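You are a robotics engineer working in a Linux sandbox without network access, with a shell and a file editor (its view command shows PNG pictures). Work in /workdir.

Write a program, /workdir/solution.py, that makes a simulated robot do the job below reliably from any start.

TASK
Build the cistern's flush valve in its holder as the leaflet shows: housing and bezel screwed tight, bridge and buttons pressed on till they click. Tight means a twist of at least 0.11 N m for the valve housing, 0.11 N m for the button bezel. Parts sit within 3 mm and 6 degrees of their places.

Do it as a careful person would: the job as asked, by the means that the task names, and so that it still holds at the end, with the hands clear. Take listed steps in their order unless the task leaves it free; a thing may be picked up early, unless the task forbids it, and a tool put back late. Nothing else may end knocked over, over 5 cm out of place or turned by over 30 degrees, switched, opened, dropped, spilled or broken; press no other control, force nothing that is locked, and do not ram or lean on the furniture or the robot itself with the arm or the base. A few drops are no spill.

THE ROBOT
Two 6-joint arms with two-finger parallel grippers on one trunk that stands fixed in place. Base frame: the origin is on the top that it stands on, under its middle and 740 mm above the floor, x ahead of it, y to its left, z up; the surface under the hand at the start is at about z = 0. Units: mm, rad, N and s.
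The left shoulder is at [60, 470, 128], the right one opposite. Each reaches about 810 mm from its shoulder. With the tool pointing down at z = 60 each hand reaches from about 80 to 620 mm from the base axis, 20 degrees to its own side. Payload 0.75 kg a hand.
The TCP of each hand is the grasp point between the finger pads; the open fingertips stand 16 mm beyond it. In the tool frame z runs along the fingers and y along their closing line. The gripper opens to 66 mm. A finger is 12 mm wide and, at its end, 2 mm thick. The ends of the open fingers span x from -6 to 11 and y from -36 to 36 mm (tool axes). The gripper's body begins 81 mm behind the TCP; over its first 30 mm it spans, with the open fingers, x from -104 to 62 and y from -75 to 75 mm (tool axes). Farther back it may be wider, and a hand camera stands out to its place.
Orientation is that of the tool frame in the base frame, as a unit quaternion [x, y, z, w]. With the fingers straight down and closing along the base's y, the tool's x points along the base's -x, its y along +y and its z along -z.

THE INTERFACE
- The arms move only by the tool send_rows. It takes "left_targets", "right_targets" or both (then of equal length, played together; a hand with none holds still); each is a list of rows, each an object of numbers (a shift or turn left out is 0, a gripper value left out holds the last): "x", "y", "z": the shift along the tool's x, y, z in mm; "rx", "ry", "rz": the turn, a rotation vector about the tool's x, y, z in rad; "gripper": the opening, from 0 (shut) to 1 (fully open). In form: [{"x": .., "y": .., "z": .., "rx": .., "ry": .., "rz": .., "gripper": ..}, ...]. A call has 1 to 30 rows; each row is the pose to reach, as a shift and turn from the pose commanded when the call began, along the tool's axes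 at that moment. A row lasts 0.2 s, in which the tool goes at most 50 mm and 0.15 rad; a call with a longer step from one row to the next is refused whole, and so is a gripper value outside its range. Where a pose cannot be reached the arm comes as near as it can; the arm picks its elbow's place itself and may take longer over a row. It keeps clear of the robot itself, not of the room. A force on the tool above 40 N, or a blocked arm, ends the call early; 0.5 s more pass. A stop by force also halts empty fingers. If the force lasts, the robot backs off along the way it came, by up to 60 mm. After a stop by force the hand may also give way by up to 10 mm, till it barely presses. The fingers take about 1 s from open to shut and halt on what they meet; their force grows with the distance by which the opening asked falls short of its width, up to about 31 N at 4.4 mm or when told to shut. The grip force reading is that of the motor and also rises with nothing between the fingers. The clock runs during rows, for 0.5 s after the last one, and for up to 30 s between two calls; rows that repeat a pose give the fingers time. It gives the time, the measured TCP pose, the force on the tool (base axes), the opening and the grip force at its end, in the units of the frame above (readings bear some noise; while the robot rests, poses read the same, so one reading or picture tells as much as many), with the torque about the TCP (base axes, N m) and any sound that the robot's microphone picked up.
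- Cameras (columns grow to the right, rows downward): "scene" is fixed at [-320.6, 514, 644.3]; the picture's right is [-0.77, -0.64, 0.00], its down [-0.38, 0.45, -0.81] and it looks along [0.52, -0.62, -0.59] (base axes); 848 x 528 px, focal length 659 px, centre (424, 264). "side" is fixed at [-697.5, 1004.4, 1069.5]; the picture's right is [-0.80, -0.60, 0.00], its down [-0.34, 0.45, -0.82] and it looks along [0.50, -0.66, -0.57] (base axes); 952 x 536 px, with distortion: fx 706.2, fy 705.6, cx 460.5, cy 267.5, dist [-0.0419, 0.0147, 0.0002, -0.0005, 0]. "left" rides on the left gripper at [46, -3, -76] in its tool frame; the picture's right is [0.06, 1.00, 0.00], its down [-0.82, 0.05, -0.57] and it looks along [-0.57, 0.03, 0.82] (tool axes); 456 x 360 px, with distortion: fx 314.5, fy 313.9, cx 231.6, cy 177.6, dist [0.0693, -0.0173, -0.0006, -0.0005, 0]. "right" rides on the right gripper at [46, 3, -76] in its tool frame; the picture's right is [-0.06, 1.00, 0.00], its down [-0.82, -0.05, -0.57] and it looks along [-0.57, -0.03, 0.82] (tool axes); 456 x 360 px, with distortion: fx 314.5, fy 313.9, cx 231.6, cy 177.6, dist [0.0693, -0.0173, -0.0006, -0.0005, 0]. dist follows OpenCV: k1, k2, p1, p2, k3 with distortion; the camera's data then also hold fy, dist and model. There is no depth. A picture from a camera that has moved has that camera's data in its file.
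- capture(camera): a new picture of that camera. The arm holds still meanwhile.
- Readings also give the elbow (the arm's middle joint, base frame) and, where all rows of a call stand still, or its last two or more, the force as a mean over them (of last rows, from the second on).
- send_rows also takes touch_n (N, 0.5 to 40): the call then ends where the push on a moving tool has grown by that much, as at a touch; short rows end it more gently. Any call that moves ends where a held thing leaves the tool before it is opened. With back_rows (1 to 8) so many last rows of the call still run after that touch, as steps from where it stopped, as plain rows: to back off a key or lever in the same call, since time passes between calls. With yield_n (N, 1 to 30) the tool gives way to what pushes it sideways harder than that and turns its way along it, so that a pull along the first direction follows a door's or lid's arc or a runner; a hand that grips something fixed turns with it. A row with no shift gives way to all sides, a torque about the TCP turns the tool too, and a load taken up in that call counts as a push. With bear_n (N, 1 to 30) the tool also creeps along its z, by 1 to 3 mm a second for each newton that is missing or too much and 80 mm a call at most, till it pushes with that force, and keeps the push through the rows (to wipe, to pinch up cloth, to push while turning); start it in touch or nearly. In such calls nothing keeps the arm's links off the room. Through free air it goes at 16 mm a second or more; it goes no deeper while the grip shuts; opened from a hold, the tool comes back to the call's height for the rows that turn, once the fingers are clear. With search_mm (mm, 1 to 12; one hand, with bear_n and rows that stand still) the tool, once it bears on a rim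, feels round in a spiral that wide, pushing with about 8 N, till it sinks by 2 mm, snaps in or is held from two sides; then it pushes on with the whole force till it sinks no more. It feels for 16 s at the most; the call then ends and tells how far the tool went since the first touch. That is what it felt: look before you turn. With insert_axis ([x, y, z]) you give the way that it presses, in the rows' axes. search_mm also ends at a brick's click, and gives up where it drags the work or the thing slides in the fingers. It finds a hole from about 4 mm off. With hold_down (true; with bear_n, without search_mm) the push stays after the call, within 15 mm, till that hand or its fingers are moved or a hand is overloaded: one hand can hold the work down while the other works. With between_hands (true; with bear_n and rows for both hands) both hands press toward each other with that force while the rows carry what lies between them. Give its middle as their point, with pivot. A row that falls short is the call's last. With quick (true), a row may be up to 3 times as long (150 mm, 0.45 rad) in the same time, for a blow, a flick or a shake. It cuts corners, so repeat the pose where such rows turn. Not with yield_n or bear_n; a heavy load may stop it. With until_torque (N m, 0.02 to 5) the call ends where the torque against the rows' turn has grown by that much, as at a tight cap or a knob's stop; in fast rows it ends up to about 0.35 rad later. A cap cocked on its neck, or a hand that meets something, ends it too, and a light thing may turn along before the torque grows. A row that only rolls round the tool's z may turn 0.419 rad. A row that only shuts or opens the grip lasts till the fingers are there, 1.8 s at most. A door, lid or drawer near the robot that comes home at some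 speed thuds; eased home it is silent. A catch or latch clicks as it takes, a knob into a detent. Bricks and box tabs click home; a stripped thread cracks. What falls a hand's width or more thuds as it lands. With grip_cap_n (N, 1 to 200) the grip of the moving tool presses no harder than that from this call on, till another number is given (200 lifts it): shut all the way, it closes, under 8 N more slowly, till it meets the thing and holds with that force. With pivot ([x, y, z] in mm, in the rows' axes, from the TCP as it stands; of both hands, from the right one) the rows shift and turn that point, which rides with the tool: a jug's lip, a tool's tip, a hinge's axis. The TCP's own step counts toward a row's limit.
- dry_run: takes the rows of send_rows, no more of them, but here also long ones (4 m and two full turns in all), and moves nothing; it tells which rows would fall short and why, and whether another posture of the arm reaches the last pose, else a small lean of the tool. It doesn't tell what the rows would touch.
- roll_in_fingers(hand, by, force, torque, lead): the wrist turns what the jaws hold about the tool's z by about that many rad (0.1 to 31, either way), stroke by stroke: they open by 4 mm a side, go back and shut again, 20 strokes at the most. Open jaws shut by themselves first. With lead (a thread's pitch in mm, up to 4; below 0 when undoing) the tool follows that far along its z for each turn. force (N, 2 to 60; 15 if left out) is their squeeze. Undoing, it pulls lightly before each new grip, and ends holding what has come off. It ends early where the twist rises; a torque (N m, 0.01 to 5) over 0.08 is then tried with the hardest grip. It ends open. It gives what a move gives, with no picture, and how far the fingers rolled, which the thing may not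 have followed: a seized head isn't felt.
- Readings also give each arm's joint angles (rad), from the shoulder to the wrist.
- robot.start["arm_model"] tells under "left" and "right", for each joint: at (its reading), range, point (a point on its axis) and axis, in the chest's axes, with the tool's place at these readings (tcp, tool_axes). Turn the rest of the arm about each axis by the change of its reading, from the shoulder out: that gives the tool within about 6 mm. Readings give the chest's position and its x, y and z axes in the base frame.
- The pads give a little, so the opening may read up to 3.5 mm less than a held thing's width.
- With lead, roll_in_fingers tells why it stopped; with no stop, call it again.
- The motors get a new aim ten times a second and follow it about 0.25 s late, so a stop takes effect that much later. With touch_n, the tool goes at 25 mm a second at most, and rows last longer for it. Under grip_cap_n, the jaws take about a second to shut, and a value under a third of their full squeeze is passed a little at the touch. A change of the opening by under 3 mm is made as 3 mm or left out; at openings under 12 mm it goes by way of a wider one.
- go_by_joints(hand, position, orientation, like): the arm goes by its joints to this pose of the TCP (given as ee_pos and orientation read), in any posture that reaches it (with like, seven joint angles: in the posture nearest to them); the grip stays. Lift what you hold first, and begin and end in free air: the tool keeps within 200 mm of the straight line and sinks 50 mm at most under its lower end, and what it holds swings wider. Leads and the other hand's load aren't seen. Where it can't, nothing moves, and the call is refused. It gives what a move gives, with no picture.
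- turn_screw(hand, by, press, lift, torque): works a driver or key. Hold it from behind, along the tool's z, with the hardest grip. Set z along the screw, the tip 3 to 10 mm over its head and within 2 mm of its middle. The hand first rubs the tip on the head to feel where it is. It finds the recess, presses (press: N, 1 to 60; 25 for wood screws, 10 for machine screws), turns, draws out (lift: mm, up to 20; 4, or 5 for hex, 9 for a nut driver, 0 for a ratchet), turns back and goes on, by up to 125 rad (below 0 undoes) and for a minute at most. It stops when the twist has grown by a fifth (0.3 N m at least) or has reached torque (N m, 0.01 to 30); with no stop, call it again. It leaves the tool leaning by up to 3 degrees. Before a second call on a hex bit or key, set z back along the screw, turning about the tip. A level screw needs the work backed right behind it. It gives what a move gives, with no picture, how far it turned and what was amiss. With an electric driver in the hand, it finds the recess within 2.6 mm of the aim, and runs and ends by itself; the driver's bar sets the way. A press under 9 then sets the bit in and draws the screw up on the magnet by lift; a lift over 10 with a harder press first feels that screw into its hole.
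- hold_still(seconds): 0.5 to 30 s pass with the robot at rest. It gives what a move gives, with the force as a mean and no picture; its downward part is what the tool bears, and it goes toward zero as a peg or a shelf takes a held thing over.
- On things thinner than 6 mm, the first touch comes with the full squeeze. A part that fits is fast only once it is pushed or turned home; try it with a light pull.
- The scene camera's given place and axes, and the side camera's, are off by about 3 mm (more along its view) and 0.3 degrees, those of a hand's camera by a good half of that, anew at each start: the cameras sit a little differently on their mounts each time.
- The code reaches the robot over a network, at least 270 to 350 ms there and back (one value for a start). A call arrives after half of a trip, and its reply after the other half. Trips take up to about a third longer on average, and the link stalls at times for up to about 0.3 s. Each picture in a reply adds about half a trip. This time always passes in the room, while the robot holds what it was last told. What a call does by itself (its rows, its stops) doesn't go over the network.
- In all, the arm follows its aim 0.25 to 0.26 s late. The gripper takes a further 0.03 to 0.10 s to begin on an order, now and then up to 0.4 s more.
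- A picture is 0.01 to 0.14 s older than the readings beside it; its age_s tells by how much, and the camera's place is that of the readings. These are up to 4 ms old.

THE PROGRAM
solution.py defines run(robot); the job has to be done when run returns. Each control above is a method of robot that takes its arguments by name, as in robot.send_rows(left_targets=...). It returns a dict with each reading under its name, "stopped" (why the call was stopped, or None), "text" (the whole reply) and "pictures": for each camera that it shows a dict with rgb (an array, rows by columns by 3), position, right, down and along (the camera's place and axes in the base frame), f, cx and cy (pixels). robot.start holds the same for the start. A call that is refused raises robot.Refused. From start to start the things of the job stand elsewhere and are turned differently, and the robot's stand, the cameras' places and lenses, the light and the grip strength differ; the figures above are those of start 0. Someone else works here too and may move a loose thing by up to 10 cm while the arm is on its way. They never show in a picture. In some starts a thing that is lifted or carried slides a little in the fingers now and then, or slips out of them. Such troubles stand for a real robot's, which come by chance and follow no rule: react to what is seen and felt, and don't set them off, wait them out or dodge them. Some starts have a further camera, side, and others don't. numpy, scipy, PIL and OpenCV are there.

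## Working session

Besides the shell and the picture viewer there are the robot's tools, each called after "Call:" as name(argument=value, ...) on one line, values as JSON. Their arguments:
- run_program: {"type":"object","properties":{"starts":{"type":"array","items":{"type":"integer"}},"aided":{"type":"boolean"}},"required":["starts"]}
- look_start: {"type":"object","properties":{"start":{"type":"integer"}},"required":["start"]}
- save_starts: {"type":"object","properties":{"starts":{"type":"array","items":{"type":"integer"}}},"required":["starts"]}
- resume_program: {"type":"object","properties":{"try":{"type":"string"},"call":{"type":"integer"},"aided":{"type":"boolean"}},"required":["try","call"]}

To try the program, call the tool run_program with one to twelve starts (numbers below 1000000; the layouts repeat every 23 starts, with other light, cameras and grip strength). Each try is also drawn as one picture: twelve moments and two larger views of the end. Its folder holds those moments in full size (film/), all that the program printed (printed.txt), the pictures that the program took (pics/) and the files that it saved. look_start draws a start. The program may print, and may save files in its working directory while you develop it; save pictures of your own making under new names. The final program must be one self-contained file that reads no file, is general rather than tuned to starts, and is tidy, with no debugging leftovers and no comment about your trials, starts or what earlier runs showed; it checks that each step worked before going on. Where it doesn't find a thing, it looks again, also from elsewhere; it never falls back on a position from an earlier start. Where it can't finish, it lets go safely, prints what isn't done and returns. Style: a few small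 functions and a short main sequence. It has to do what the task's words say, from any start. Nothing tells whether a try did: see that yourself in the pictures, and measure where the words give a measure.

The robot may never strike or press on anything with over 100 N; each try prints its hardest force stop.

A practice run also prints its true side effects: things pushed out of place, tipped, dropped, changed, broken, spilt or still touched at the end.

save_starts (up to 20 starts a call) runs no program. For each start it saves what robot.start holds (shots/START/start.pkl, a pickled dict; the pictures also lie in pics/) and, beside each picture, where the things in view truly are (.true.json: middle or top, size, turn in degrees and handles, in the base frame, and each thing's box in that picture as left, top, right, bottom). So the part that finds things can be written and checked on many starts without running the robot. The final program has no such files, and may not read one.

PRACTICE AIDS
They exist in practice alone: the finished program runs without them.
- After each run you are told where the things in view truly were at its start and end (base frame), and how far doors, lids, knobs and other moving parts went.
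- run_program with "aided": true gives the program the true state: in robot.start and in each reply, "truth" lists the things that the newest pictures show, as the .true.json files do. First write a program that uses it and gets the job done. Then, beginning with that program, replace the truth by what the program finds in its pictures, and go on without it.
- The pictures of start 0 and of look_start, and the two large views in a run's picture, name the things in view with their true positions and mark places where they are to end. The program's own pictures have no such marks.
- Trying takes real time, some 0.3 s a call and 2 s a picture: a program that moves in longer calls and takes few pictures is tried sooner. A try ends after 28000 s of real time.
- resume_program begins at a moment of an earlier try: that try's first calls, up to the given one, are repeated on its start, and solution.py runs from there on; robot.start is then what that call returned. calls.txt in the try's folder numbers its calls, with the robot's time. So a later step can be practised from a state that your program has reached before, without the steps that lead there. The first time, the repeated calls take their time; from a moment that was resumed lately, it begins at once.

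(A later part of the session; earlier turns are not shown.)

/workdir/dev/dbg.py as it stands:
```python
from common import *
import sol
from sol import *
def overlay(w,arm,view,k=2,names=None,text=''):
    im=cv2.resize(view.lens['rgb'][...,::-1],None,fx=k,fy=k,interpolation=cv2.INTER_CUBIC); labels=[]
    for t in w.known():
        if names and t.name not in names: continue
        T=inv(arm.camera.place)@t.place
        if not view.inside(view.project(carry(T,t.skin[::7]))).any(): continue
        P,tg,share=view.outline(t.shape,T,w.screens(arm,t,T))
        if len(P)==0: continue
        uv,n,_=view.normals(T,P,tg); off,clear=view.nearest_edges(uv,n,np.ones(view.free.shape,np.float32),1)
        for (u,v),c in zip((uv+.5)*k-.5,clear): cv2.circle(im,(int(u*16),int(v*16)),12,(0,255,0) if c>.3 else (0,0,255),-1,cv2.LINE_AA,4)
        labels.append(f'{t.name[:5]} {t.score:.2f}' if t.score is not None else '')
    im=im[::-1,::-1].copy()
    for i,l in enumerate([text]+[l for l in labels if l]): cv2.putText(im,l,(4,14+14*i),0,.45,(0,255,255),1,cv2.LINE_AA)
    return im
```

```bash
cd /workdir/dev; cat src/c_filter.py src/d_arm.py
```

```text
# ---------------------------------------------------------------- what is known, and how well

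class Link:
    """A rigid link whose pose on its parent has six error states in the filter."""

    def __init__(self, belief, T, doubt, parent=None):
        self.belief, self.states = belief, slice(6 * len(belief.links), 6 * len(belief.links) + 6)
        belief.links.append(self)
        belief.doubt = np.pad(belief.doubt, (0, 6))
        self.put(T, doubt, parent)

    def put(self, T, doubt, parent=None):
        self.T, self.parent = T, parent
        self.belief.doubt[self.states] = self.belief.doubt[:, self.states] = 0
        self.loosen(doubt)

    def loosen(self, doubt):
        self.belief.doubt[self.states, self.states] += doubt

    def correct(self, change):
        self.T = self.T @ pose(*change)

    def locate(self):
        """The pose in the base frame, and its twist for a unit of each error state."""
        T, twists = self.parent.locate() if self.parent else (np.eye(4), np.zeros((6, len(self.belief.doubt))))
        twists[:, self.states] = adjoint(T @ self.T)
        return T @ self.T, twists

    @property
    def place(self):
        return self.locate()[0]


class Joints(Link):
    """An arm's six joints; the error states are the offsets of their readings."""
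    read = offset = np.zeros(6)

    def correct(self, change):
        self.offset = self.offset + change

    def locate(self):
        T, twists = self.parent.locate()
        frames = [T @ F for F in chain(self.read + self.offset)]
        twists[:, self.states] = joint_twists(frames, np.zeros(3))
        return frames[-1], twists


class Belief:
    """The Kalman filter over all links."""

    def __init__(self):
        self.links, self.doubt = [], np.zeros((0, 0))

    def between(self, frame, link):
        """The pose of a link in another's frame, its covariance, and its slope in the states."""
        (A, a), (B, b) = frame.locate(), link.locate()
        slope = adjoint(inv(B)) @ (b - a)
        return inv(A) @ B, slope @ self.doubt @ slope.T + spread(.1, .1, .1, .1, .1, .1), slope

    def update(self, frame, link, fitted, information):
        expected, doubt, slope = self.between(frame, link)
        gain = self.doubt @ slope.T
        change = gain @ np.linalg.solve(doubt, twist(inv(expected) @ fitted))
        self.doubt -= gain @ information @ inv(np.eye(6) + doubt @ information) @ gain.T
        self.doubt = (self.doubt + self.doubt.T) / 2
        for each in self.links:
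            each.correct(change[each.states])


# ---------------------------------------------------------------- the arms

UPPER_ARM, ELBOW_BEND, FOREARM, WRIST = 305.85, .19595, 300, 199.7
LOW = np.array([-3.05, -1.81, .62, -1.8, .25, -2.95])
HIGH = np.array([3.05, 1.2, 2.75, 1.8, 2.16, 2.95])


def chain(q):
    """The frames of the six joints from the shoulder; the last is the tool's."""
    steps = [pose(rz=q[0]), pose(ry=q[1]),
             pose(UPPER_ARM * np.sin(ELBOW_BEND), 0, UPPER_ARM * np.cos(ELBOW_BEND), ry=q[2]),
             pose(z=FOREARM, rz=q[3]), pose(ry=q[4]), pose(z=WRIST, rz=q[5])]
    return list(itertools.accumulate(steps, np.matmul))


def joint_twists(frames, point):
    axes = np.array([F[:3, axis] for F, axis in zip(frames, (2, 1, 1, 2, 1, 2))])
    return np.c_[np.cross(axes, point - np.array(frames)[:, :3, 3]), axes].T


def angles(T):
    """The joint angles, elbow up, for a tool pose; out of reach, those of the stretched arm."""
    x, y, z = wrist = T[:3, 3] - WRIST * T[:3, 2]
    bend = np.arccos(np.clip((wrist @ wrist - UPPER_ARM ** 2 - FOREARM ** 2) / (2 * UPPER_ARM * FOREARM), -1, 1))
    lean = np.arctan2(np.hypot(x, y), z) - np.arctan2(FOREARM * np.sin(bend), UPPER_ARM + FOREARM * np.cos(bend))
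    R = pose(ry=-lean - bend) @ pose(rz=-np.arctan2(y, x)) @ T
    return np.array([np.arctan2(y, x), lean - ELBOW_BEND, bend + ELBOW_BEND, np.arctan2(R[1, 2], R[0, 2]),
                     np.arccos(np.clip(R[2, 2], -1, 1)), np.arctan2(R[2, 1], -R[2, 0])])


STIFFNESS = np.array([200, 160, 130, 35, 65, 15])
FRICTION = np.array([[-.25, -2.5, -1.25, -.11, -.23, -.04], [.25, 1.1, 1, .11, .23, .04]])
GUARDED = np.array([ring(85, -128, -38, x=x, y=y) for x in (-23, 0, 23) for y in (-18, 18)])
SHAKE = spread(.25, .25, .25, .08, .08, .08)


class Trouble(Exception):
    """A step has not worked."""


class Arm:
    """One arm: where it truly is, and moves that allow for the friction in its soft joints."""

    def __init__(self, robot, belief, side):
        model, chest = robot.start['arm_model'][side], pose(*np.round(robot.start['chest position']))
        self.robot, self.side, self.shoulder = robot, side, chest @ pose(*model['point'][1])
        tool = chest @ pose(*model['tcp'], *Rotation.from_matrix(np.transpose(model['tool_axes'])).as_rotvec())
        self.mount = inv(tool) @ camera_pose(robot.start['pictures'][side])
        self.base = Link(belief, self.shoulder, spread(4, 4, 4, .4, .4, .4))
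        self.joints = Joints(belief, None, np.diag(np.repeat([.4 * DEG, 2.5 * DEG], 3) ** 2), self.base)
        self.tool = Link(belief, pose(), SHAKE, self.joints)
        self.camera = Link(belief, self.mount, spread(1.5, 2.5, 2.5, .17, .17, .17), self.tool)
        self.load, self.clicked, self.halts, self.sliding = None, False, 0, np.zeros(6)
        self.read(robot.start)

    def read(self, reply):
        self.reply, self.width = reply, reply[self.side + '_width']
        turn = Rotation.from_quat(reply[self.side + '_orientation']).as_rotvec()
        self.joints.read = angles(inv(self.shoulder) @ pose(*reply[self.side + '_ee_pos'], *turn))
        self.clicked |= any(sound in str(reply.get('heard')) for sound in ('snap', 'click'))
        self.halts += "robot's body" in reply.get('text', '')
        frames = chain(self.joints.read)
        wrench = np.r_[np.divide(reply[self.side + '_ft_force'], 1000), reply[self.side + '_moment']]
        self.torque = -wrench @ joint_twists(frames, frames[4][:3, 3])
        levers = np.maximum(-joint_twists(frames, frames[-1][:3, 3])[2], 200) / 1000
        self.push = ((self.torque - FRICTION[1]) / levers)[1:3].max()
        levers, band = joint_twists(frames, frames[-1][:3, 3])[:3] / 1000, FRICTION[1] - FRICTION[0] + .1
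        self.aside = np.linalg.lstsq((levers / band).T, (FRICTION.mean(0) - self.torque) / band)[0][:2]

    def has_lost_load(self):
        return self.load and self.width < self.load.width - 8

    def solve(self, T):
        """The joint readings at which the tool is truly at T."""
        return angles(inv(self.base.T) @ T) - self.joints.offset

    def tool_at(self, q):
        return self.base.T @ chain(q + self.joints.offset)[-1]

    def reaches(self, T):
        q = self.solve(T)
        return ((LOW < q) & (q < HIGH)).all()

    def leeway(self, T, width):
        """How far the hand at T keeps from the zone round its own base, where the robot halts it."""
        T = chain(self.solve(T))[-1]
        return min(distance(GUARDED, carry(T, [[2, side * (width / 2 + 1 + back / 20), 3 - back] for side in (-1, 1)]))
                   - 11 - back / 4 for back in (0, 30, 60, 90))

    def outward(self, T):
        out = (T - self.shoulder)[:3, 3] * [1, 1, 0]
        return out / norm(out)

    def polar(self, bearing, reach, z, tilt):
        """A tool pose in the arm's plane; bearing and outward tilt are in degrees."""
        x, y = self.shoulder[:2, 3]
        return pose(x, y, z, rz=-np.sign(y) * bearing * DEG) @ pose(reach, ry=np.pi - tilt * DEG)

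    def send(self, changes, width=None, **options):
        """Sends rows that change the joints' aim by these amounts."""
        aim = self.joints.read + self.torque / STIFFNESS
        origin = inv(chain(aim)[-1])
        rows = [dict(zip(('x', 'y', 'z', 'rx', 'ry', 'rz'), twist(origin @ chain(aim + c)[-1]).tolist())) for c in changes]
        if width is not None:
            rows[0]['gripper'] = float(np.clip(width / OPEN, 0, 1))
        try:
            self.read(self.robot.send_rows(**{self.side + '_targets': rows}, **options))
        except self.robot.Refused as refusal:
            raise Trouble(f'the {self.side} arm refuses: {refusal}') from refusal
        self.tool.put(pose(), SHAKE, self.joints)
        if self.has_lost_load():
            raise Trouble(f'the {self.load.name} has slipped out of the fingers')

    def follow(self, path, **options):
        """Goes through these joint readings, leading each joint by what its friction holds back."""
        for first in range(0, len(path), 30):
            way, torque, changes = [self.joints.read, *path[first:first + 30]], self.torque, []
            low = np.where(self.sliding < -.3 * DEG, torque, np.minimum(FRICTION[0], torque))
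            high = np.where(self.sliding > .3 * DEG, torque, np.maximum(FRICTION[1], torque))
            for last, q in itertools.pairwise(way):
                torque = np.clip(torque + 4 * STIFFNESS * (q - last), low, high)
                changes.append(q - way[0] + (torque - self.torque) / STIFFNESS)
            self.send(changes, **options)
            self.sliding = self.joints.read - way[-4:][0]
            if self.reply['stopped']:
                raise Trouble(f"the {self.side} arm was stopped: {self.reply['stopped']}")

    def line(self, goal, step=12):
        """Goes straight to a tool pose; where it is pushed sideways, it gives way instead."""
        start, here = self.tool_at(self.joints.read), self.tool.place
        if norm(self.aside) > 4.5:
            goal = pose(*self.aside / 2, goal[2, 3] - here[2, 3]) @ here
        way = twist(inv(here) @ goal)
        count = int(3 + norm(way[:3]) / step + norm(way[3:]) / .1)
        self.follow([self.solve(start @ pose(*way * (i + 1) / count)) for i in range(count)])

    def ease(self):
        """Takes back what the arm pushes with, so that it does not spring when it lets go."""
        for _ in range(3):
            change = .55 * (np.clip(self.torque, *FRICTION / 2) - self.torque) / STIFFNESS
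            self.send([change / 2, change, change])
            if self.push < 1 and norm(self.aside) < 2 and abs(self.torque[5]) < .12:
                return

    def roll(self, angle, step=.13, **options):
        """Rolls the wrist; gives the twist that it then exerts."""
        rows = np.linspace(0, [0, 0, 0, 0, 0, angle], 2 + int(abs(angle) / step))
        self.send([*rows[1:], rows[-1]], **options)
        return self.torque[5]

    def grip(self, width, force=200):
        self.send([np.zeros(6)] * 3, width, grip_cap_n=force)


def joint_path(corners):
    """Row-sized steps along straight lines between sets of joint angles."""
    path = []
    for a, b in itertools.pairwise(corners):
        way = [joint_twists(frames, frames[-1][:3, 3]) @ (b - a) for frames in map(chain, (a, (a + b) / 2, b))]
        count = int(.99 + max(max(norm(w[:3]) / 25, norm(w[3:]) / .11) for w in way))
        path += list(np.linspace(a, b, count + 1)[1:])
    return path + [corners[-1]]
```

```bash
cd /workdir/dev; cat src/e_world.py src/f_plan.py
```

```text
# ---------------------------------------------------------------- looking

FIXTURES = np.array([ring(50, 0, 45), ring(42, 45, 105)]
                    + [ring(26, z, z + 30, x=22 - .33 * z) for z in range(105, 560, 30)]
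                    + [solid for y in (-470, 470) for solid in
                       (ring(105, 0, 12, x=60, y=y), ring(58, 12, 160, x=60, y=y), box(-130, 0, y - 55, y + 55, 0, 65))])
RACKED = 'tube', 'first rod', 'second rod'
RACK_SOCKET = np.array([ring(8, -8, 15, 5.5)])
FOUND = {'outlet': .45, 'bridge': .45, 'housing': .52, 'tube': .55, 'bezel': .52, 'large button': .56}
KEPT, MISSED = .33, .26


class Thing(Link):
    """A part or the holder. It is 'lost', 'loose', 'held' or 'set', and fast once screwed or clicked on."""
    fast = False

    def __init__(self, belief, name):
        super().__init__(belief, pose(), np.zeros((6, 6)))
        self.name, self.shape, self.skin = name, SHAPES[name], skin(SHAPES[name])
        self.round = not self.shape[:, X].any()
        self.middle, self.size = self.skin.mean(0), norm(self.skin - self.skin.mean(0)).max()
        self.state, self.score, self.first_score, self.sightings = 'lost', None, 0, 0

    def attitudes(self):
        """The ways in which it may rest on the table or in the rack."""
        z = 8 if self.name in RACKED else 0
        return [pose(z=z, rz=a) for a in np.arange(1 if self.round else 24) * 15 * DEG]


class World:
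    """The arms and the things, kept up to date from pictures."""

    def __init__(self, robot):
        self.robot, self.belief = robot, Belief()
        self.arms = [Arm(robot, self.belief, side) for side in ('left', 'right')]
        self.things = {name: Thing(self.belief, name) for name in SHAPES}
        self.probe = Link(self.belief, pose(), SHAKE)
        self.fixed = skin(FIXTURES, 12)

    def other(self, arm):
        return self.arms[arm is self.arms[0]]

    def known(self):
        return [thing for thing in self.things.values() if thing.state != 'lost']

    def picture(self, arm):
        picture = self.robot.capture(camera=arm.side)['pictures'][arm.side]
        arm.joints.read = angles(inv(arm.shoulder) @ camera_pose(picture) @ inv(arm.mount))
        arm.joints.loosen(np.diag(np.repeat([.01 * DEG, .04 * DEG], 3) ** 2))
        return View(picture)

    def gauge_camera(self, arm):
        """Finds where the camera sits on its hand from the outline of the open fingers."""
        view, share = self.picture(arm), np.linspace(.1, .9, 15)[:, None]
        sides = [pair for side in (-1, 1) for pair in itertools.pairwise(finger_corners(arm.width, side))]
        points = np.vstack([a + share * (b - a) for a, b in sides])
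        tangents = np.repeat([b - a for a, b in sides], len(share), axis=0)
        T, doubt, _ = self.belief.between(arm.camera, arm.tool)
        light = view.image[..., 0]
        likely = blur(cv2.morphologyEx(np.uint8(light < np.median(light[:90]) - .4), cv2.MORPH_GRADIENT, np.ones((5, 5))), 1)
        start = view.slide(T, points, tangents, likely, 25)[1]
        score, fitted, information = view.fit(lambda _: (points, tangents, 1), start, T, doubt, likely, 8)
        if score > KEPT:
            self.belief.update(arm.camera, arm.tool, fitted, information)
        return score

    def look(self, arm, search=True):
        """Takes a picture, follows the known things in it and seeks the lost ones."""
        view = self.picture(arm)
        view.mask_fingers(inv(arm.camera.T), arm.width)
        for thing in sorted(self.known(), key=lambda thing: -min(thing.sightings, 2)):
            self.follow(view, arm, thing)
        for thing in self.things.values():
            if search and (thing.state == 'lost' or thing.sightings < 2) and thing.name != 'holder':
                self.seek(view, arm, thing)
        holder, outlet = self.things['holder'], self.things['outlet']
        if holder.state == 'lost' and outlet.state != 'lost':
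            holder.put(outlet.T, spread(1, 1, .3, .3, .3, 1.5) + self.belief.doubt[outlet.states, outlet.states] * 4)
            holder.state = 'loose'
            self.follow(view, arm, holder)
        return view

    def sees(self, thing, arms):
        """Looks with these hands; False where the thing should be in view and is not."""
        scores = []
        for arm in arms:
            self.look(arm)
            scores += [thing.score] * (thing.score is not None)
        return max(scores, default=1) > KEPT

    def screens(self, arm, thing, T):
        """What may stand between the camera and a thing at T, in the camera's frame."""
        camera, other, middle = inv(arm.camera.place), self.other(arm), carry(T, thing.middle)
        found = [(FIXTURES, camera), (hand_shape(other.width), camera @ other.tool.place)]
        if thing.name.endswith('rod') and not thing.parent:
            found.append((RACK_SOCKET, T))
        for each in self.known():
            place = camera @ each.place
            if each is not thing and norm(np.cross(carry(place, each.middle), middle / norm(middle))) < thing.size + each.size:
                found.append((each.shape, place))
        return found

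    def follow(self, view, arm, thing):
        expected, doubt, _ = self.belief.between(arm.camera, thing)
        thing.score = None
        if not view.inside(view.project(carry(expected, thing.skin[::7]))).any() or norm(expected[:3, 3]) > 600:
            return
        screens = self.screens(arm, thing, expected)
        points, tangents, share = view.outline(thing.shape, expected, screens)
        if len(points) < 15 or share < .25:
            return
        likely = view.likely(thing.name)
        J = view.normals(expected, points, tangents)[2]
        sigma = np.sqrt(((J @ doubt) * J).sum(1).max() + 1)
        start = view.slide(expected, points, tangents, likely, int(2.5 * sigma))[1] if sigma > 2.5 else expected
        if sigma > 6 and share < .6:
            return
        thing.score, fitted, information = view.fit(lambda T: view.outline(thing.shape, T, screens), start, expected, doubt, likely, min(sigma, 3))
        change = twist(inv(expected) @ fitted)
        thing.surprise = np.sqrt(change @ np.linalg.solve(doubt, change))
        thing.debug = share, sigma
        if thing.score > KEPT and thing.surprise < 6:
            self.belief.update(arm.camera, thing, fitted, information)
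            thing.sightings += 1
        elif thing.state == 'loose' and share > .6 and thing.score < MISSED and norm(expected[:3, 3]) < 450:
            thing.state = 'lost'

    def seeds(self, view, arm, thing):
        """Lines of sight to patches of the thing's colour and size that lie on the open table."""
        camera, table = arm.camera.place, (abs(view.hue - 60) < 20) & (view.chroma > .11)
        size = np.median(norm(thing.skin - thing.middle)) * view.lens['f'] / camera[2, 3] / 1.2
        patches = cv2.erode(view.free, np.ones((5, 5))) * view.colour(thing.name) * np.maximum(view.edge_maps.max(0), thing.name in HUES)
        for each in self.known():
            seen = carry(inv(camera) @ each.place, each.skin[::3])
            if seen[:, 2].min() > 20 and HUES.get(each.name) == HUES.get(thing.name) and each.name != 'holder':
                cv2.fillConvexPoly(patches, cv2.convexHull(np.int32(view.project(seen))), 0)
        response = (blur(patches, .6 * size) - .7 * blur(patches, 1.5 * size)) * blur(table | (view.free == 0), 1.5 * size)
        for _ in range(6):
            _, height, _, seed = cv2.minMaxLoc(response)
            cv2.circle(response, seed, int(1.5 * size), 0, -1)
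            if height > .03:
                yield np.r_[np.subtract(seed, [view.lens['cx'], view.lens['cy']]), view.lens['f']], int(size)

    def rest(self, arm, thing, attitude, sight):
        """The thing's place on a line of sight, or None where it cannot stand."""
        camera, middle = arm.camera.place, carry(attitude, thing.middle)
        ray = camera[:3, :3] @ sight
        x, y, _ = spot = camera[:3, 3] + ray * (middle[2] - camera[2, 3]) / min(ray[2], -1e-6)
        taken = any(norm(carry(each.T, each.middle)[:2] - spot[:2]) < 25 for each in self.known() if not each.parent and each is not thing)
        if -95 < x < 450 and abs(y) < 560 and norm(spot - camera[:3, 3]) < 520 and not taken and distance(FIXTURES, spot[None]):
            return pose(*spot - middle) @ attitude

    def seek(self, view, arm, thing):
        likely, camera, tries = view.likely(thing.name), inv(arm.camera.place), []
        for (sight, reach), attitude in itertools.product(self.seeds(view, arm, thing), thing.attitudes()):
            place = self.rest(arm, thing, attitude, sight)
            points, tangents, share = view.outline(thing.shape, camera @ place) if place is not None else (0, 0, 0)
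            if share > .7:
                score, slid = view.slide(camera @ place, points, tangents, likely, reach)
                place = self.rest(arm, thing, attitude, carry(slid, thing.middle))
                tries += [(score, place)] * (place is not None)
        best = max(FOUND.get(thing.name, .42), thing.first_score * (thing.state != 'lost')), None
        vague = spread(40, 40, .3, .2, .2, .1 if thing.round else 15)
        for _, place in sorted(tries, key=lambda t: -t[0])[:4]:
            self.probe.put(place, vague)
            T, doubt, _ = self.belief.between(arm.camera, self.probe)
            screens = self.screens(arm, thing, T)
            if view.outline(thing.shape, T, screens)[2] > .55:
                score, *fit = view.fit(lambda T: view.outline(thing.shape, T, screens), T, T, doubt, likely, 2.5)
                best = max(best, (score, place, fit), key=lambda b: b[0])
        if best[1] is not None:
            thing.put(best[1], vague)
            self.belief.update(arm.camera, thing, *best[2])
            thing.state, thing.score, thing.first_score, thing.sightings = 'loose', best[0], best[0], 1


# ---------------------------------------------------------------- getting about

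SURVEY = [(70, 170, 280, -12), (100, 170, 280, -12), (100, 290, 270, -10), (75, 300, 270, -10), (80, 330, 250, 10),
          (50, 290, 270, -10), (15, 170, 280, -12), (45, 170, 280, -12)]
LEAFLET_X, LEAFLET_LEAN = 250, .65


def room_for(world, arm, spared=(), other_hand=True, front=0):
    """A function that gives the gap between the surroundings and the hand and its load at a pose."""
    other = world.other(arm)
    points = [world.fixed] + [carry(other.tool.place, skin(hand_shape(other.width), 14))] * other_hand
    points = np.vstack(points + [carry(each.place, each.skin) for each in world.known()
                                 if each is not arm.load and each not in spared])

    def gap(T, width=arm.width, load=arm.load):
        shapes = [(hand_shape(width), T)] + ([(load.shape, T @ load.T)] if load else [])
        near = points[norm(points - carry(T, [0, 0, -60])) < 200]
        x, _, z = carry(T, HAND_SKIN).T
        leaflet = (max(LEAFLET_X, front + 50) + LEAFLET_LEAN * z - x).min()
        return min(leaflet, z.min(), *(distance(shape, carry(inv(place), near)) for shape, place in shapes))
    return gap


HAND_SKIN = skin(hand_shape(OPEN)[-4:], 30)


def above(arm, T, z, pull=0):
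    """A pose over T at this height, pulled towards the arm's easy reach and tilted as far as it needs."""
    out = (T - arm.shoulder)[:3, 3] * [1, 1, 0]
    x, y, _ = T[:3, 3] + out / norm(out) * np.clip(250 - norm(out), -pull, pull)
    for tilt in np.arange(0, 40, 4) * DEG:
        raised = pose(x, y, max(z, T[2, 3]), *np.cross(out / norm(out), [0, 0, tilt])) @ pose(*-T[:3, 3]) @ T
        if arm.reaches(raised):
            return raised
    return T


def travel(world, arm, goal, width=None):
    """Takes the hand to a pose by the lowest way that keeps clear of everything."""
    start = arm.tool.place
    gap = room_for(world, arm, front=max(start[0, 3], goal[0, 3]))
    widest = max(arm.width, width or 0)
    ends = [(T[:3, 3], gap(T, widest)) for T in (start, goal)]
    tallest = max([each.skin[:, 2].max() for each in world.things.values() if each.state in ('lost', 'loose')][2:], default=0)
    hanging = carry(arm.load.T, arm.load.skin)[:, 2].max() if arm.load else TIP
    heights = np.arange(max(min(start[2, 3], goal[2, 3]), tallest + hanging + 20), 380, 20)
    for z, pull in sorted(itertools.product(heights, (0, 70, 160)), key=sum):
        up, down = ([above(arm, T, h) for h in np.arange(T[2, 3], z + 1, 45)] + [above(arm, T, z), above(arm, T, z, pull)]
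                    for T in (start, goal))
        path = joint_path([arm.solve(T) for T in [start, *up, *down[::-1], goal]])
        poses = map(arm.tool_at, sorted(path, key=lambda q: norm(q - path[len(path) // 2])))
        if all(gap(T, widest) >= min(22, *(.6 * g + .15 * norm(T[:2, 3] - p[:2]) for p, g in ends)) for T in poses):
            return arm.follow(path, width=width)
    raise Trouble(f'no free way for the {arm.side} hand')


def park(world, arm):
    travel(world, arm, arm.polar(*SURVEY[-1]), OPEN)


def survey(world, arm, until=lambda: False):
    for view in SURVEY:
        if not until():
            travel(world, arm, arm.polar(*view), OPEN)
            world.look(arm)


def find(world, thing):
    """Looks all over the table for a lost thing, first on the side where it last was."""
    for arm in sorted(world.arms, key=lambda arm: norm((arm.shoulder - thing.place)[:2, 3])):
        if thing.state == 'lost':
            park(world, world.other(arm))
            survey(world, arm, lambda: thing.state != 'lost' and thing.sightings > 1)
    if thing.state == 'lost':
        raise Trouble(f'the {thing.name} is not to be seen')


def watch(world, arm, z, keep_off=None):
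    """Brings the free hand to where its camera sees the valve at this height, unless it is in the way there."""
    x, y, _ = (world.things['outlet'].place - arm.shoulder)[:3, 3]
    station = arm.polar(abs(np.arctan2(y, x)) / DEG, np.hypot(x, y) - 185, max(z + 60, 170), 35)
    if keep_off is not None and norm(carry(station, [0, 0, -120])[:2] - keep_off[:2, 3]) < 240:
        park(world, arm)
    elif norm((station - arm.tool.place)[:3, 3]) > 20:
        travel(world, arm, station, OPEN)
```

```bash
cd /workdir/dev; cat src/g_steps.py; cat wrap.py
```

```text
# ---------------------------------------------------------------- the steps and their grips

PADS, TIPS = pose(2.5, 0, TIP - 4), np.array([0, 0, TIP])
HOVER, THREAD, STROKE, TIGHT = 18, 6, 100 * DEG, .17


@dataclasses.dataclass
class Step:
    """A part is held across `width` with the fingertips at the height `tips`. It goes to `x` on the
    outlet, meets its guide with its foot at the height `entry` and comes to rest at `seat`."""
    name: str
    width: float
    tips: float
    x: float
    entry: float
    seat: float
    joint: str = 'loose'
    pressed: tuple = None                    # where the fingertips press it: x, z and their opening
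    middle: float = 0                        # where along its x it is held
    turns: tuple = tuple(range(0, 360, 15))  # how the hand may be turned on it, in degrees
    flat: tuple = None                       # the width and middle of a grip on a button's flat side
    skew: float = 0                          # how far the closing fingers turn it, in degrees
    spot: np.ndarray = None                  # a place on the table to go to instead of the outlet

    @property
    def opening(self):
        return min(self.width + 18 + .3 * abs(self.skew), OPEN)

    def hold(self, turn, tilt):
        """The tool's pose on the part."""
        return pose(self.middle, 0, self.tips + 4, rz=turn * DEG) @ pose(ry=np.pi - tilt * DEG) @ inv(PADS)

    def goal(self, world, z=0):
        """The part's pose so high above its seat."""
        base = world.things['outlet'].place if self.spot is None else self.spot
        return base @ pose(self.x, 0, self.seat + z)

    def stopovers(self, spots):
        """Moves of the part to these places on the table, with all the grips that will do for that."""
        grips = [{}] + [dict(width=self.flat[0], middle=self.flat[1], turns=(90, 270), skew=skew)
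                        for skew in (0, 18, -18, 35, -35) if self.flat]
        return [dataclasses.replace(self, x=0, entry=0, seat=0, joint='loose', spot=spot, **grip)
                for grip in grips for spot in spots]


STEPS = [Step('seal', 17.6, 7, 0, 78, 38.3, 'snug'),
         Step('piston', 15, 69, 0, 78, 56.5),
         Step('housing', 58.2, 93, 0, 144, 44.3, 'screw'),
         Step('tube', 24.5, 92, 54, 57, 38),
         Step('float', 31.4, 20, -52, 159, 78),
         Step('collar', 19.4, 4, -52, 159, 114.3),
         Step('bridge', 49.7, 14, 0, 159, 140.3, 'click', (0, 11.6, 55)),
         Step('first rod', 12.9, 32, -10, 174, 152.3),
         Step('second rod', 12.9, 32, 10, 174, 152.3),
         Step('bezel', 55, 30, 0, 197, 168.3, 'screw'),
         Step('small button', 40.8, 14, 0, 206, 196.3, 'click', (-11, 21.1, 0), -5, (0, 180), (17.3, -12)),
         Step('large button', 41.6, 14, 0, 206, 196.3, 'click', (10, 21.5, 0), 1, (0, 180), (23.4, 9))]


def best_turn(arm, gap, turns, poses, width, need):
    """The turn about the part's axis that gives the hand room and leaves its wrist straightest, and its cost."""
    best, width = (np.inf, None), min(width, OPEN)
    level = [turn for turn in turns if abs(poses(turn)[0][2, 1]) < .15]
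    for cost, turn in sorted((abs(arm.solve(poses(turn)[0])[5]), turn) for turn in level):
        if cost < best[0] and all(map(arm.reaches, poses(turn))):
            room = 4.5 + arm.leeway(poses(turn)[0], width) / 2.5
            room = min(room, *(gap(T, width, None) for T in poses(turn))) if room > need else 0
            if room > need:
                best = min(best, (cost + max(20 / room - 1, 0), turn))
    return best


def choose_grip(world, step, start, need):
    """The arm, and the tool's pose on the part when taking it at `start` with this much room and when setting it."""
    thing, least, best = world.things[step.name], np.inf, None
    ends = step.goal(world), step.goal(world, step.entry - step.seat + HOVER)
    gap, upright = room_for(world, world.arms[0], [thing], False, start[0, 3]), start[2, 2] > .9
    most = 24 if step.spot is None else 32 if upright else 60
    for tilt, arm in itertools.product(sorted(range(-most, most + 1, 4), key=abs), world.arms):
        cost = abs(tilt) / 5 * upright + norm((start - arm.shoulder)[:2, 3]) / 150
        for turns in [] if cost > least else [step.turns] if thing.round else zip(step.turns):
            taking = best_turn(arm, gap, turns, lambda a: [pose(z=z) @ start @ step.hold(a + step.skew, tilt) for z in (0, 45)],
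                               step.opening, need)
            if cost + taking[0] < least:
                setting = best_turn(arm, gap, turns, lambda a: [T @ step.hold(a, tilt) for T in ends], step.width + 8,
                                    1.5 if step.spot is None else 20)
                if cost + taking[0] + setting[0] < least:
                    least = cost + taking[0] + setting[0]
                    best = arm, step.hold(taking[1] + step.skew, tilt), step.hold(setting[1], tilt)
    return best


def free_spots(world, thing):
    """Places on the table for a part, near the holder and on the part's side of it."""
    outlet = world.things['outlet'].place
    taken = np.vstack([world.fixed] + [carry(each.place, each.skin) for each in world.known() if each is not thing])
    spots = [xy for xy in itertools.product(range(-10, 240, 40), range(-320, 321, 40))
             if norm(taken - [*xy, 0]).min() > 35 + norm(thing.skin[:, :2]).max()]
    spots.sort(key=lambda xy: norm(np.subtract(xy, [150, np.clip(thing.place[1, 3], -80, 80)])))
    return [pose(*xy, rz=twist(outlet)[5] + yaw * DEG) for xy in spots[:12] for yaw in (0, 60, -60)[:3 - 2 * thing.round]]


def plan(world, step):
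    """The next move of a part and its grip: to its place, or to a spot from where a hand can take it there."""
    thing = world.things[step.name]
    moves = [step] * int(thing.place[2, 2] > .9) + step.stopovers(free_spots(world, thing))
    for need, move in itertools.product((6, 4, 1.5), moves):
        grip = choose_grip(world, move, thing.place, need)
        if grip and (move is step or choose_grip(world, step, move.spot, 20)):
            return move, grip
    raise Trouble(f'no hand can get at the {step.name}')


# ---------------------------------------------------------------- taking and setting

def creep(arm, goal, point, end, pace=7, push=6, until=lambda left: False):
    """Lowers the tool towards goal() till it is `end` above it, steering a point of the tool onto
    the goal's vertical. It stops early where it bears on something; gives the height that is left."""
    halts = [arm.halts] * 2
    for _ in range(40):
        T, G = arm.tool.place @ pose(*point), goal() @ pose(*point)
        left = T[2, 3] - G[2, 3]
        if left < end + 1 or arm.push > push or norm(arm.aside) > 9 or until(left) or arm.halts > halts[0] + 7:
            break
        way, down = twist(inv(T) @ pose(z=left) @ G), min(pace, left - end, (33 - arm.push) / 2)
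        arm.line(pose(z=1.5 if halts[-1] > halts[-2] else -down) @ T @ pose(*way * .7) @ pose(*-point))
        halts.append(arm.halts)
    return left


def steady(arm, goal, point, within=1.2):
    """Corrects the tool sideways till a point of it is this near the goal's vertical."""
    height = carry(arm.tool.place, point)[2]
    for _ in range(6):
        T, G = arm.tool.place @ pose(*point), goal() @ pose(*point)
        way = twist(inv(T) @ pose(z=max(height, T[2, 3]) - G[2, 3]) @ G)
        if norm((T - G)[:2, 3]) < within and norm(way[3:]) < 1.2 * within * DEG or arm.push > 7 or norm(arm.aside) > 4:
            return
        arm.line(T @ pose(*way * .7) @ pose(*-point))


def grasp(world, arm, thing, step, taking):
    """Shuts the fingers on a part, which centres it between them."""
    arm.grip(0)
    if not -5 < arm.width - step.width < 4 + abs(step.skew) / 2:
        raise Trouble(f'the fingers have missed the {thing.name}')
    if thing.name in RACKED and not thing.parent and thing.place[2, 3] > 4:
        world.fixed = np.vstack([world.fixed, carry(thing.place, skin([ring(33, -8, 0), ring(9, 0, 15)], 12))])
    x, _, z, _, pitch, yaw = twist(inv(arm.tool.place @ PADS) @ thing.place @ taking @ PADS)
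    lever = adjoint(thing.hold @ PADS)
    thing.play = lever @ spread(1.5, .3, 1.5, .5, 2, .1 if thing.round else 2) @ lever.T
    thing.put(PADS @ pose(x, 0, z, 0, pitch, 0 if thing.round else yaw) @ inv(thing.hold @ PADS), thing.play, arm.tool)
    thing.state, thing.width, arm.load = 'held', step.width, thing


def take(world, arm, step, taking):
    """Comes down over a part, making sure on the way that it is still there, and grips it."""
    thing, seen_at = world.things[step.name], world.things[step.name].place
    arm.halts = 0

    def goal():
        T = thing.place @ taking
        return pose(*arm.outward(T) * min(max(1 - arm.leeway(T, step.opening), 0) + 1.2 * arm.halts, 9)) @ T
    clear = carry(seen_at, thing.skin)[:, 2].max() - carry(goal(), TIPS)[2]
    watch(world, world.other(arm), step.entry, seen_at)
    travel(world, arm, pose(z=clear + 30) @ goal(), OPEN)
    for height in (clear + 8, 0, None):
        world.look(arm)
        if thing.score < MISSED if thing.score is not None else height:
            thing.state = 'lost'
        if thing.state == 'lost' or norm((thing.place - seen_at)[:3, 3]) > 15:
            raise Trouble(f'the {thing.name} is not where it was')
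        if height:
            arm.grip(step.opening)
        elif height == 0:
            steady(arm, goal, TIPS)
        if height is not None and creep(arm, goal, TIPS, height, 11) > height + 5:
            raise Trouble(f'the fingers have come down on something at the {thing.name}')
    grasp(world, arm, thing, step, taking)


def look_at_load(world, arm, cameras):
    """Finds anew how the part sits in the fingers, as it may have slid."""
    for wide in (1, 12):
        arm.load.loosen(wide * arm.load.play)
        if world.sees(arm.load, cameras):
            return


def bring(world, arm, step):
    """Lifts the held part and carries it over its place."""
    hover = step.goal(world, step.entry - step.seat + HOVER)
    x, y, z = (hover - arm.load.place)[:3, 3]
    arm.line(pose(z=z if np.hypot(x, y) < 10 else 45) @ arm.tool.place, step=8)
    look_at_load(world, arm, [arm])
    travel(world, arm, hover @ inv(arm.load.T))
    if step.spot is None:
        watch(world, world.other(arm), step.entry)


def lower(world, arm, step):
    """Lines the held part up with its place and lowers it till it is home."""
    thing, depth, arm.clicked = arm.load, step.entry - step.seat, False

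    def goal():
        return step.goal(world) @ inv(thing.T)

    def ends(left):
        caught = left > depth - 2.5 and arm.push > 7 and step.joint != 'snug'
        return caught or arm.clicked and step.joint == 'click' or left < 1.5 and arm.push > 3 and step.joint == 'loose'
    for _ in range(4):
        for height in (10, 5):
            look_at_load(world, arm, [arm, world.other(arm)])
            creep(arm, goal, thing.T[:3, 3], depth + height, 6)
        steady(arm, goal, thing.T[:3, 3], 1)
        left = creep(arm, goal, thing.T[:3, 3], -4, 7, {'screw': 6, 'snug': 28}.get(step.joint, 16), ends)
        if left < (2.5 if step.joint != 'click' else 6):
            return
        arm.ease()
        arm.line(pose(z=8) @ arm.tool.place)
    raise Trouble(f'the {thing.name} does not go into its place')


def leave(world, arm, step):
    """Notes that the part is out of the fingers and should be in its place."""
    thing, outlet = arm.load, world.things['outlet']
    doubt = spread(1, 1, 2.5, 1.5, 1.5, .1 if thing.round else 2)
    if step.spot is None:
        thing.put(pose(step.x, 0, step.seat), doubt, outlet)
        outlet.loosen(spread(.4, .4, .1, .2, .2, 1))
    else:
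        thing.put(step.spot, spread(3, 3, .5, .3, .3, .1 if thing.round else 5))
    thing.state, arm.load = 'set' if thing.parent else 'loose', None


def let_go(world, arm, step):
    arm.ease()
    leave(world, arm, step)
    arm.grip(arm.width + 13)
    withdraw(arm, world.things[step.name])


def withdraw(arm, thing):
    """Raises the fingertips clear of a part."""
    rise = carry(thing.place, thing.skin)[:, 2].max() + 22 - carry(arm.tool.place, TIPS)[2]
    arm.line(pose(z=max(rise, 5)) @ arm.tool.place, step=8)


def check(world, step, low, high):
    """Makes sure by eye that a part stands on its place, within these heights over its seat."""
    thing = world.things[step.name]
    if not world.sees(thing, world.arms):
        thing.loosen(spread(3, 3, 8, 4, 4, .1 if thing.round else 5))
        if not world.sees(thing, world.arms):
            thing.state = 'set' if thing.fast else 'lost'
            raise Trouble(f'the {thing.name} is not seen in its place')
    x, y, z, *turn = twist(inv(step.goal(world)) @ thing.place)
    if np.hypot(x, y) > 3 or not low < z < high or norm(np.array(turn[:3 - thing.round])) > 6 * DEG:
        thing.state = 'set' if thing.fast else 'loose'
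        raise Trouble(f'the {thing.name} does not sit in its place')


# ---------------------------------------------------------------- screwing and pressing

def stroke(arm, idling):
    """Turns the gripped part, in small steps once it resists; tells whether it has got tight."""
    idle = np.clip(np.median(idling), .03, .1)
    twists = [arm.roll(STROKE, until_torque=.08)]
    felt = arm.reply['stopped']
    idling += [] if felt else twists
    while len(twists) < 14 and (max(twists[-2:]) > idle + .06 or felt and len(twists) < 7):
        twists.append(arm.roll(3 * DEG))
        if min(twists[-2:]) > idle + TIGHT:
            return True
    return False


def screw(world, step):
    """Screws a part down stroke by stroke, with the hand upright and its fingers beside the float's rod."""
    thing, idling = world.things[step.name], [.04]

    def grip(turn, z=0):
        sunk = np.clip(thing.T[2, 3] - step.seat, -THREAD, 0)
        return step.goal(world, sunk + z + step.tips + TIP) @ pose(rz=turn + STROKE / 2) @ pose(ry=np.pi)
    arm, turn = min(itertools.product(world.arms, (0, np.pi)), key=lambda choice: (
        not choice[0].reaches(grip(choice[1], 22)), norm((choice[0].tool.place - thing.place)[:2, 3]),
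        abs(choice[0].solve(grip(choice[1]))[5] + STROKE / 2)))
    watch(world, world.other(arm), step.entry)
    travel(world, arm, grip(turn, 26), OPEN)
    for _ in range(22):
        steady(arm, lambda: grip(turn), TIPS)
        creep(arm, lambda: grip(turn), TIPS, 1, 10)
        arm.grip(0, 25)
        rolled, tight = arm.joints.read[5], stroke(arm, idling)
        if tight:
            arm.ease()
        arm.grip(OPEN)
        thing.loosen(spread(.2, .2, 1.5, .3, .3, .1))
        world.things['outlet'].loosen(spread(.4, .4, .1, .1, .1, 2))
        world.look(world.other(arm))
        if tight:
            return withdraw(arm, thing)
        arm.roll(rolled - arm.joints.read[5], .35)
    raise Trouble(f'the {thing.name} does not get tight')


def press(world, arm, step):
    """Presses a part on with the fingertips till it clicks."""
    thing, (x, z, width) = world.things[step.name], step.pressed
    pads = thing.hold @ PADS
    pads[:3, 3] = x, 0, z + 4

    def goal():
        return step.goal(world) @ pads @ inv(PADS)
    arm.grip(width)
    creep(arm, goal, TIPS, 12, 10)
    steady(arm, goal, TIPS)
    creep(arm, goal, TIPS, -8, 5, 29, lambda _: arm.clicked)
    arm.ease()
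    thing.loosen(spread(.5, .5, 3, 1, 1, 1))
    withdraw(arm, thing)
    if not arm.clicked:
        raise Trouble(f'the {thing.name} has not clicked')


# ---------------------------------------------------------------- the job

def fit(world, step):
    """Does what is left to do of a step, and checks it."""
    thing = world.things[step.name]
    while thing.state != 'set':
        find(world, thing)
        move, (arm, taking, thing.hold) = plan(world, step)
        take(world, arm, move, taking)
        bring(world, arm, move)
        lower(world, arm, move)
        let_go(world, arm, move)
    arm = min(world.arms, key=lambda arm: norm((arm.tool.place - thing.place)[:2, 3]))
    if step.joint == 'screw':
        check(world, step, -THREAD - 3, 3)
        thing.fast = True
        screw(world, step)
    elif step.joint == 'click':
        if not arm.clicked:
            check(world, step, -3, 8)
            press(world, arm, step)
        thing.fast = True
    sunk = THREAD * (step.joint == 'screw')
    check(world, step, -sunk - 3, -sunk + 2.5)


def put_down(world, arm, step):
    """Sets the held part on a free spot of the table."""
    gap = room_for(world, arm)
    for spot, turn in itertools.product(free_spots(world, arm.load), (0, 60, -60, 120, -120, 180)):
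        move = step.stopovers([spot @ pose(rz=turn * DEG)])[0]
        if arm.reaches(T := move.spot @ inv(arm.load.T)) and gap(T, OPEN) > 15:
            bring(world, arm, move)
            lower(world, arm, move)
            return let_go(world, arm, move)
    raise Trouble(f'there is no room to put the {step.name} down')


def recover(world, step):
    """Frees the hands after a mishap."""
    thing = world.things[step.name]
    for arm in world.arms:
        if arm.has_lost_load():
            T = thing.place
            leave(world, arm, step)
            if norm((T - thing.place)[:2, 3]) > 8:
                thing.put(T, SHAKE)
                thing.state = 'lost'
        arm.ease()
        if not arm.load:
            arm.grip(arm.width + 13)
        arm.line(above(arm, arm.tool.place, arm.tool.place[2, 3] + 30))
        if arm.load:
            bring(world, arm, step) if norm((thing.place - step.goal(world))[:2, 3]) < 10 else None
            put_down(world, arm, step)


def attempt(world, step):
    """Tries a step several times; tells whether it is done."""
    for tries in range(7):
        try:
            if tries:
                recover(world, step)
            if tries < 6:
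                fit(world, step)
                return True
        except Trouble as trouble:
            print(f'Fitting the {step.name}: {trouble}.')
    return False


def begin(robot):
    """Takes the hands back from the leaflet and looks the table over."""
    world = World(robot)
    for arm in world.arms:
        back = arm.polar(abs(arm.joints.read[0]) / DEG, 170, 290, 0)
        arm.follow(joint_path([arm.joints.read, arm.solve(back), arm.solve(arm.polar(*SURVEY[-1]))]), width=OPEN)
        world.gauge_camera(arm)
    for arm in world.arms:
        survey(world, arm)
    return world


def run(robot):
    world = begin(robot)
    for step in STEPS:
        if not attempt(world, step):
            break
    for arm in world.arms:
        with contextlib.suppress(Trouble):
            park(world, arm)
"""development wrapper: logs calls, looks and truth"""
import sys,os,time,traceback,pickle
import sol
from sol import *
from dbg import overlay
np.set_printoptions(precision=1,suppress=True,linewidth=200)
S=type('S',(),dict(n=0,truth={},world=None,time=0,looks=[],moves=[]))
def f(v,p=1): return '['+' '.join(f'{x:.{p}f}' for x in np.ravel(v))+']'
def tw(T): return twist(T)/[1,1,1,DEG,DEG,DEG]
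def lean(T): return np.r_[T[:3,3],T[0,2]/DEG,T[1,2]/DEG,np.arctan2(T[1,0],T[0,0])/DEG]
class Spy:
    def __init__(s,r): s.r=r; s.start=r.start; s.Refused=r.Refused
    def __getattr__(s,name):
        def call(**kw):
            r=getattr(s.r,name)(**kw); S.n+=1; S.time=r.get('time_s',S.time)
            if r.get('truth') and name=='capture':
                rods=[t for t in r['truth'] if t['name']=='push rod']
                S.truth.update({t['name']:t for t in r['truth']}); S.fresh=r['truth']
            extra={k:v for k,v in r.items() if k not in s.start and v!='' and not any(x in k for x in ('allow','mean force','truth','stops so far','stopped'))}
            if name!='capture': extra.update({'txt':l for l in r['text'].split('\n') if not l.startswith(('left','right','time_s','chest','heard','stopped'))})
            if extra or r.get('stopped'): print('   !',S.n,name,extra,r.get('stopped'))
            return r
        return call
def true_of(name):
    key='push rod' if 'rod' in name else name.split()[0]; o=S.truth.get('valve outlet'); out=''
    for t in getattr(S,'fresh',[]):
        if key in t['name'] and o:
            O=pose(*o['centre'][:2],0,rz=o['yaw']*DEG)@pose(-5.6)
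            out+=f" true{f(carry(inv(O),t['centre'])[:2],0)} z{f(t['foot_top_z'],0)} tilt {t['tilt']} yaw {(t['yaw']-o['yaw']+180)%360-180:.0f}"
    return out
def save(w,name):
    r=w.robot
    for o in (w,*w.arms): o.robot=None
    pickle.dump((w,S.n,S.truth),open(f'state_{S.n}.pkl','wb'))
    for o in (w,*w.arms): o.robot=r
def restore(robot,run,n):
    w,S.n,S.truth=pickle.load(open(f'/workdir/runs/{run}/state_{n}.pkl','rb')); S.world=w
    for o in (w,*w.arms): o.robot=robot
    for a in w.arms: a.sliding=np.zeros(6); a.push=0; a.clicked=False; a.halts=0; a.aside=np.zeros(2)
    for t in w.things.values(): t.shape=SHAPES[t.name]
    return w
def patch():
    look0=World.look
    def look(w,arm,*a,**k):
        before={n:t.state for n,t in w.things.items()}; S.world=w
        v=look0(w,arm,*a,**k); t=w.things.get(getattr(S,'part',None)); msg=''
        if t and t.state!='lost' and w.things['outlet'].state!='lost':
            msg=f"{t.name} {t.state} "+(f"{t.score:.2f}/{t.debug[0]:.1f}/{t.surprise:.0f}" if t.score is not None and hasattr(t,'debug') else '-')+f" {f(lean(inv(w.things['outlet'].place)@t.place))}"+(f" grip{f(tw(t.hold@t.T)[:5])}" if t.state=='held' else '')+true_of(t.name)
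        low=' '.join(f'{n[:5]}:{x.score:.2f}'+(f'/{x.surprise:.0f}!' if getattr(x,'surprise',0)>4 else '') for n,x in w.things.items() if x.score is not None and (x.score<sol.KEPT or getattr(x,'surprise',0)>4) and x is not t)
        ch=' '.join(f'{n}->{x.state}' for n,x in w.things.items() if x.state!=before[n])
        print(' look',S.n,arm.side[0],msg,'| low' if low else '',low,ch)
        cv2.imwrite(f'ov/{S.n:04d}.jpg',overlay(w,arm,v,text=f'{S.n} {arm.side}'),[cv2.IMWRITE_JPEG_QUALITY,92]); return v
    World.look=look
    send0=Arm.send
    def send(arm,changes,width=None,**k):
        q0,t0=arm.joints.read.copy(),arm.torque.copy()
        try: send0(arm,changes,width,**k)
        finally:
            S.moves.append((S.n,arm.side,q0,t0,changes[-1],arm.joints.read.copy(),arm.torque.copy(),getattr(arm,'want',None),S.stack[-1] if S.stack else '')); arm.want=None
            w=S.world; rel=''
            if w and arm.load: rel='part'+f(lean(inv(w.things['outlet'].place)@arm.load.place))
            elif w and getattr(S,'part',None): rel='tip'+f(carry(inv(w.things[S.part].place)@arm.tool.place,[2.5,0,16]))
            print('    mv',S.n,arm.side[0],len(changes),rel,'F',f(np.r_[arm.aside,arm.push],0),f'M{arm.torque[5]:.2f}','w',arm.width,k if k else '')
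    Arm.send=send
    follow0=Arm.follow
    def follow(arm,path,**k):
        arm.want=path[-1] if len(path)<=30 else None; return follow0(arm,path,**k)
    Arm.follow=follow; S.stack=[]
    def traced(name):
        g=getattr(sol,name)
        def h(*a,**k):
            st=[x for x in a if isinstance(x,Step)]
            if st: S.part=st[0].name
            if name in ('fit','screw','press'): save(a[0],f'{name}_{S.part.split()[0]}')
            print(' '*len(S.stack)+'>',name,S.part if st else '',f'#{S.n} t={S.time:.0f}'); S.stack.append(name)
            try:
                r=g(*a,**k)
                if name=='plan': print('   chosen',None if r[0].spot is None else lean(r[0].spot),[x.side if isinstance(x,Arm) else (round(float(np.arccos(min(1,-x[2,2]))/DEG)),round(float(np.arctan2(-x[0,1],x[1,1])/DEG))) for x in r[1]])
                return r
            except Trouble as e: print('   TROUBLE in',name,e); raise
            finally: S.stack.pop()
        setattr(sol,name,h)
    for n in 'fit survey watch travel plan lower creep steady grasp take bring let_go screw press find stand_up check recover put_down'.split():
        if hasattr(sol,n): traced(n)
    sol.NOTE=lambda *a: print('  NOTE',*[f(x,2) if isinstance(x,(float,np.ndarray)) else x for x in a])
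def main(robot,body):
    real=sys.stdout; sys.stdout=open('log.txt','w',buffering=1); os.makedirs('ov',exist_ok=True); patch(); t0=time.time()
    try: body(Spy(robot))
    except Exception: traceback.print_exc(file=sys.stdout)
    pickle.dump(S.moves,open('moves.pkl','wb')); print('real time',round(time.time()-t0),'cpu',round(time.process_time())); sys.stdout=real
```

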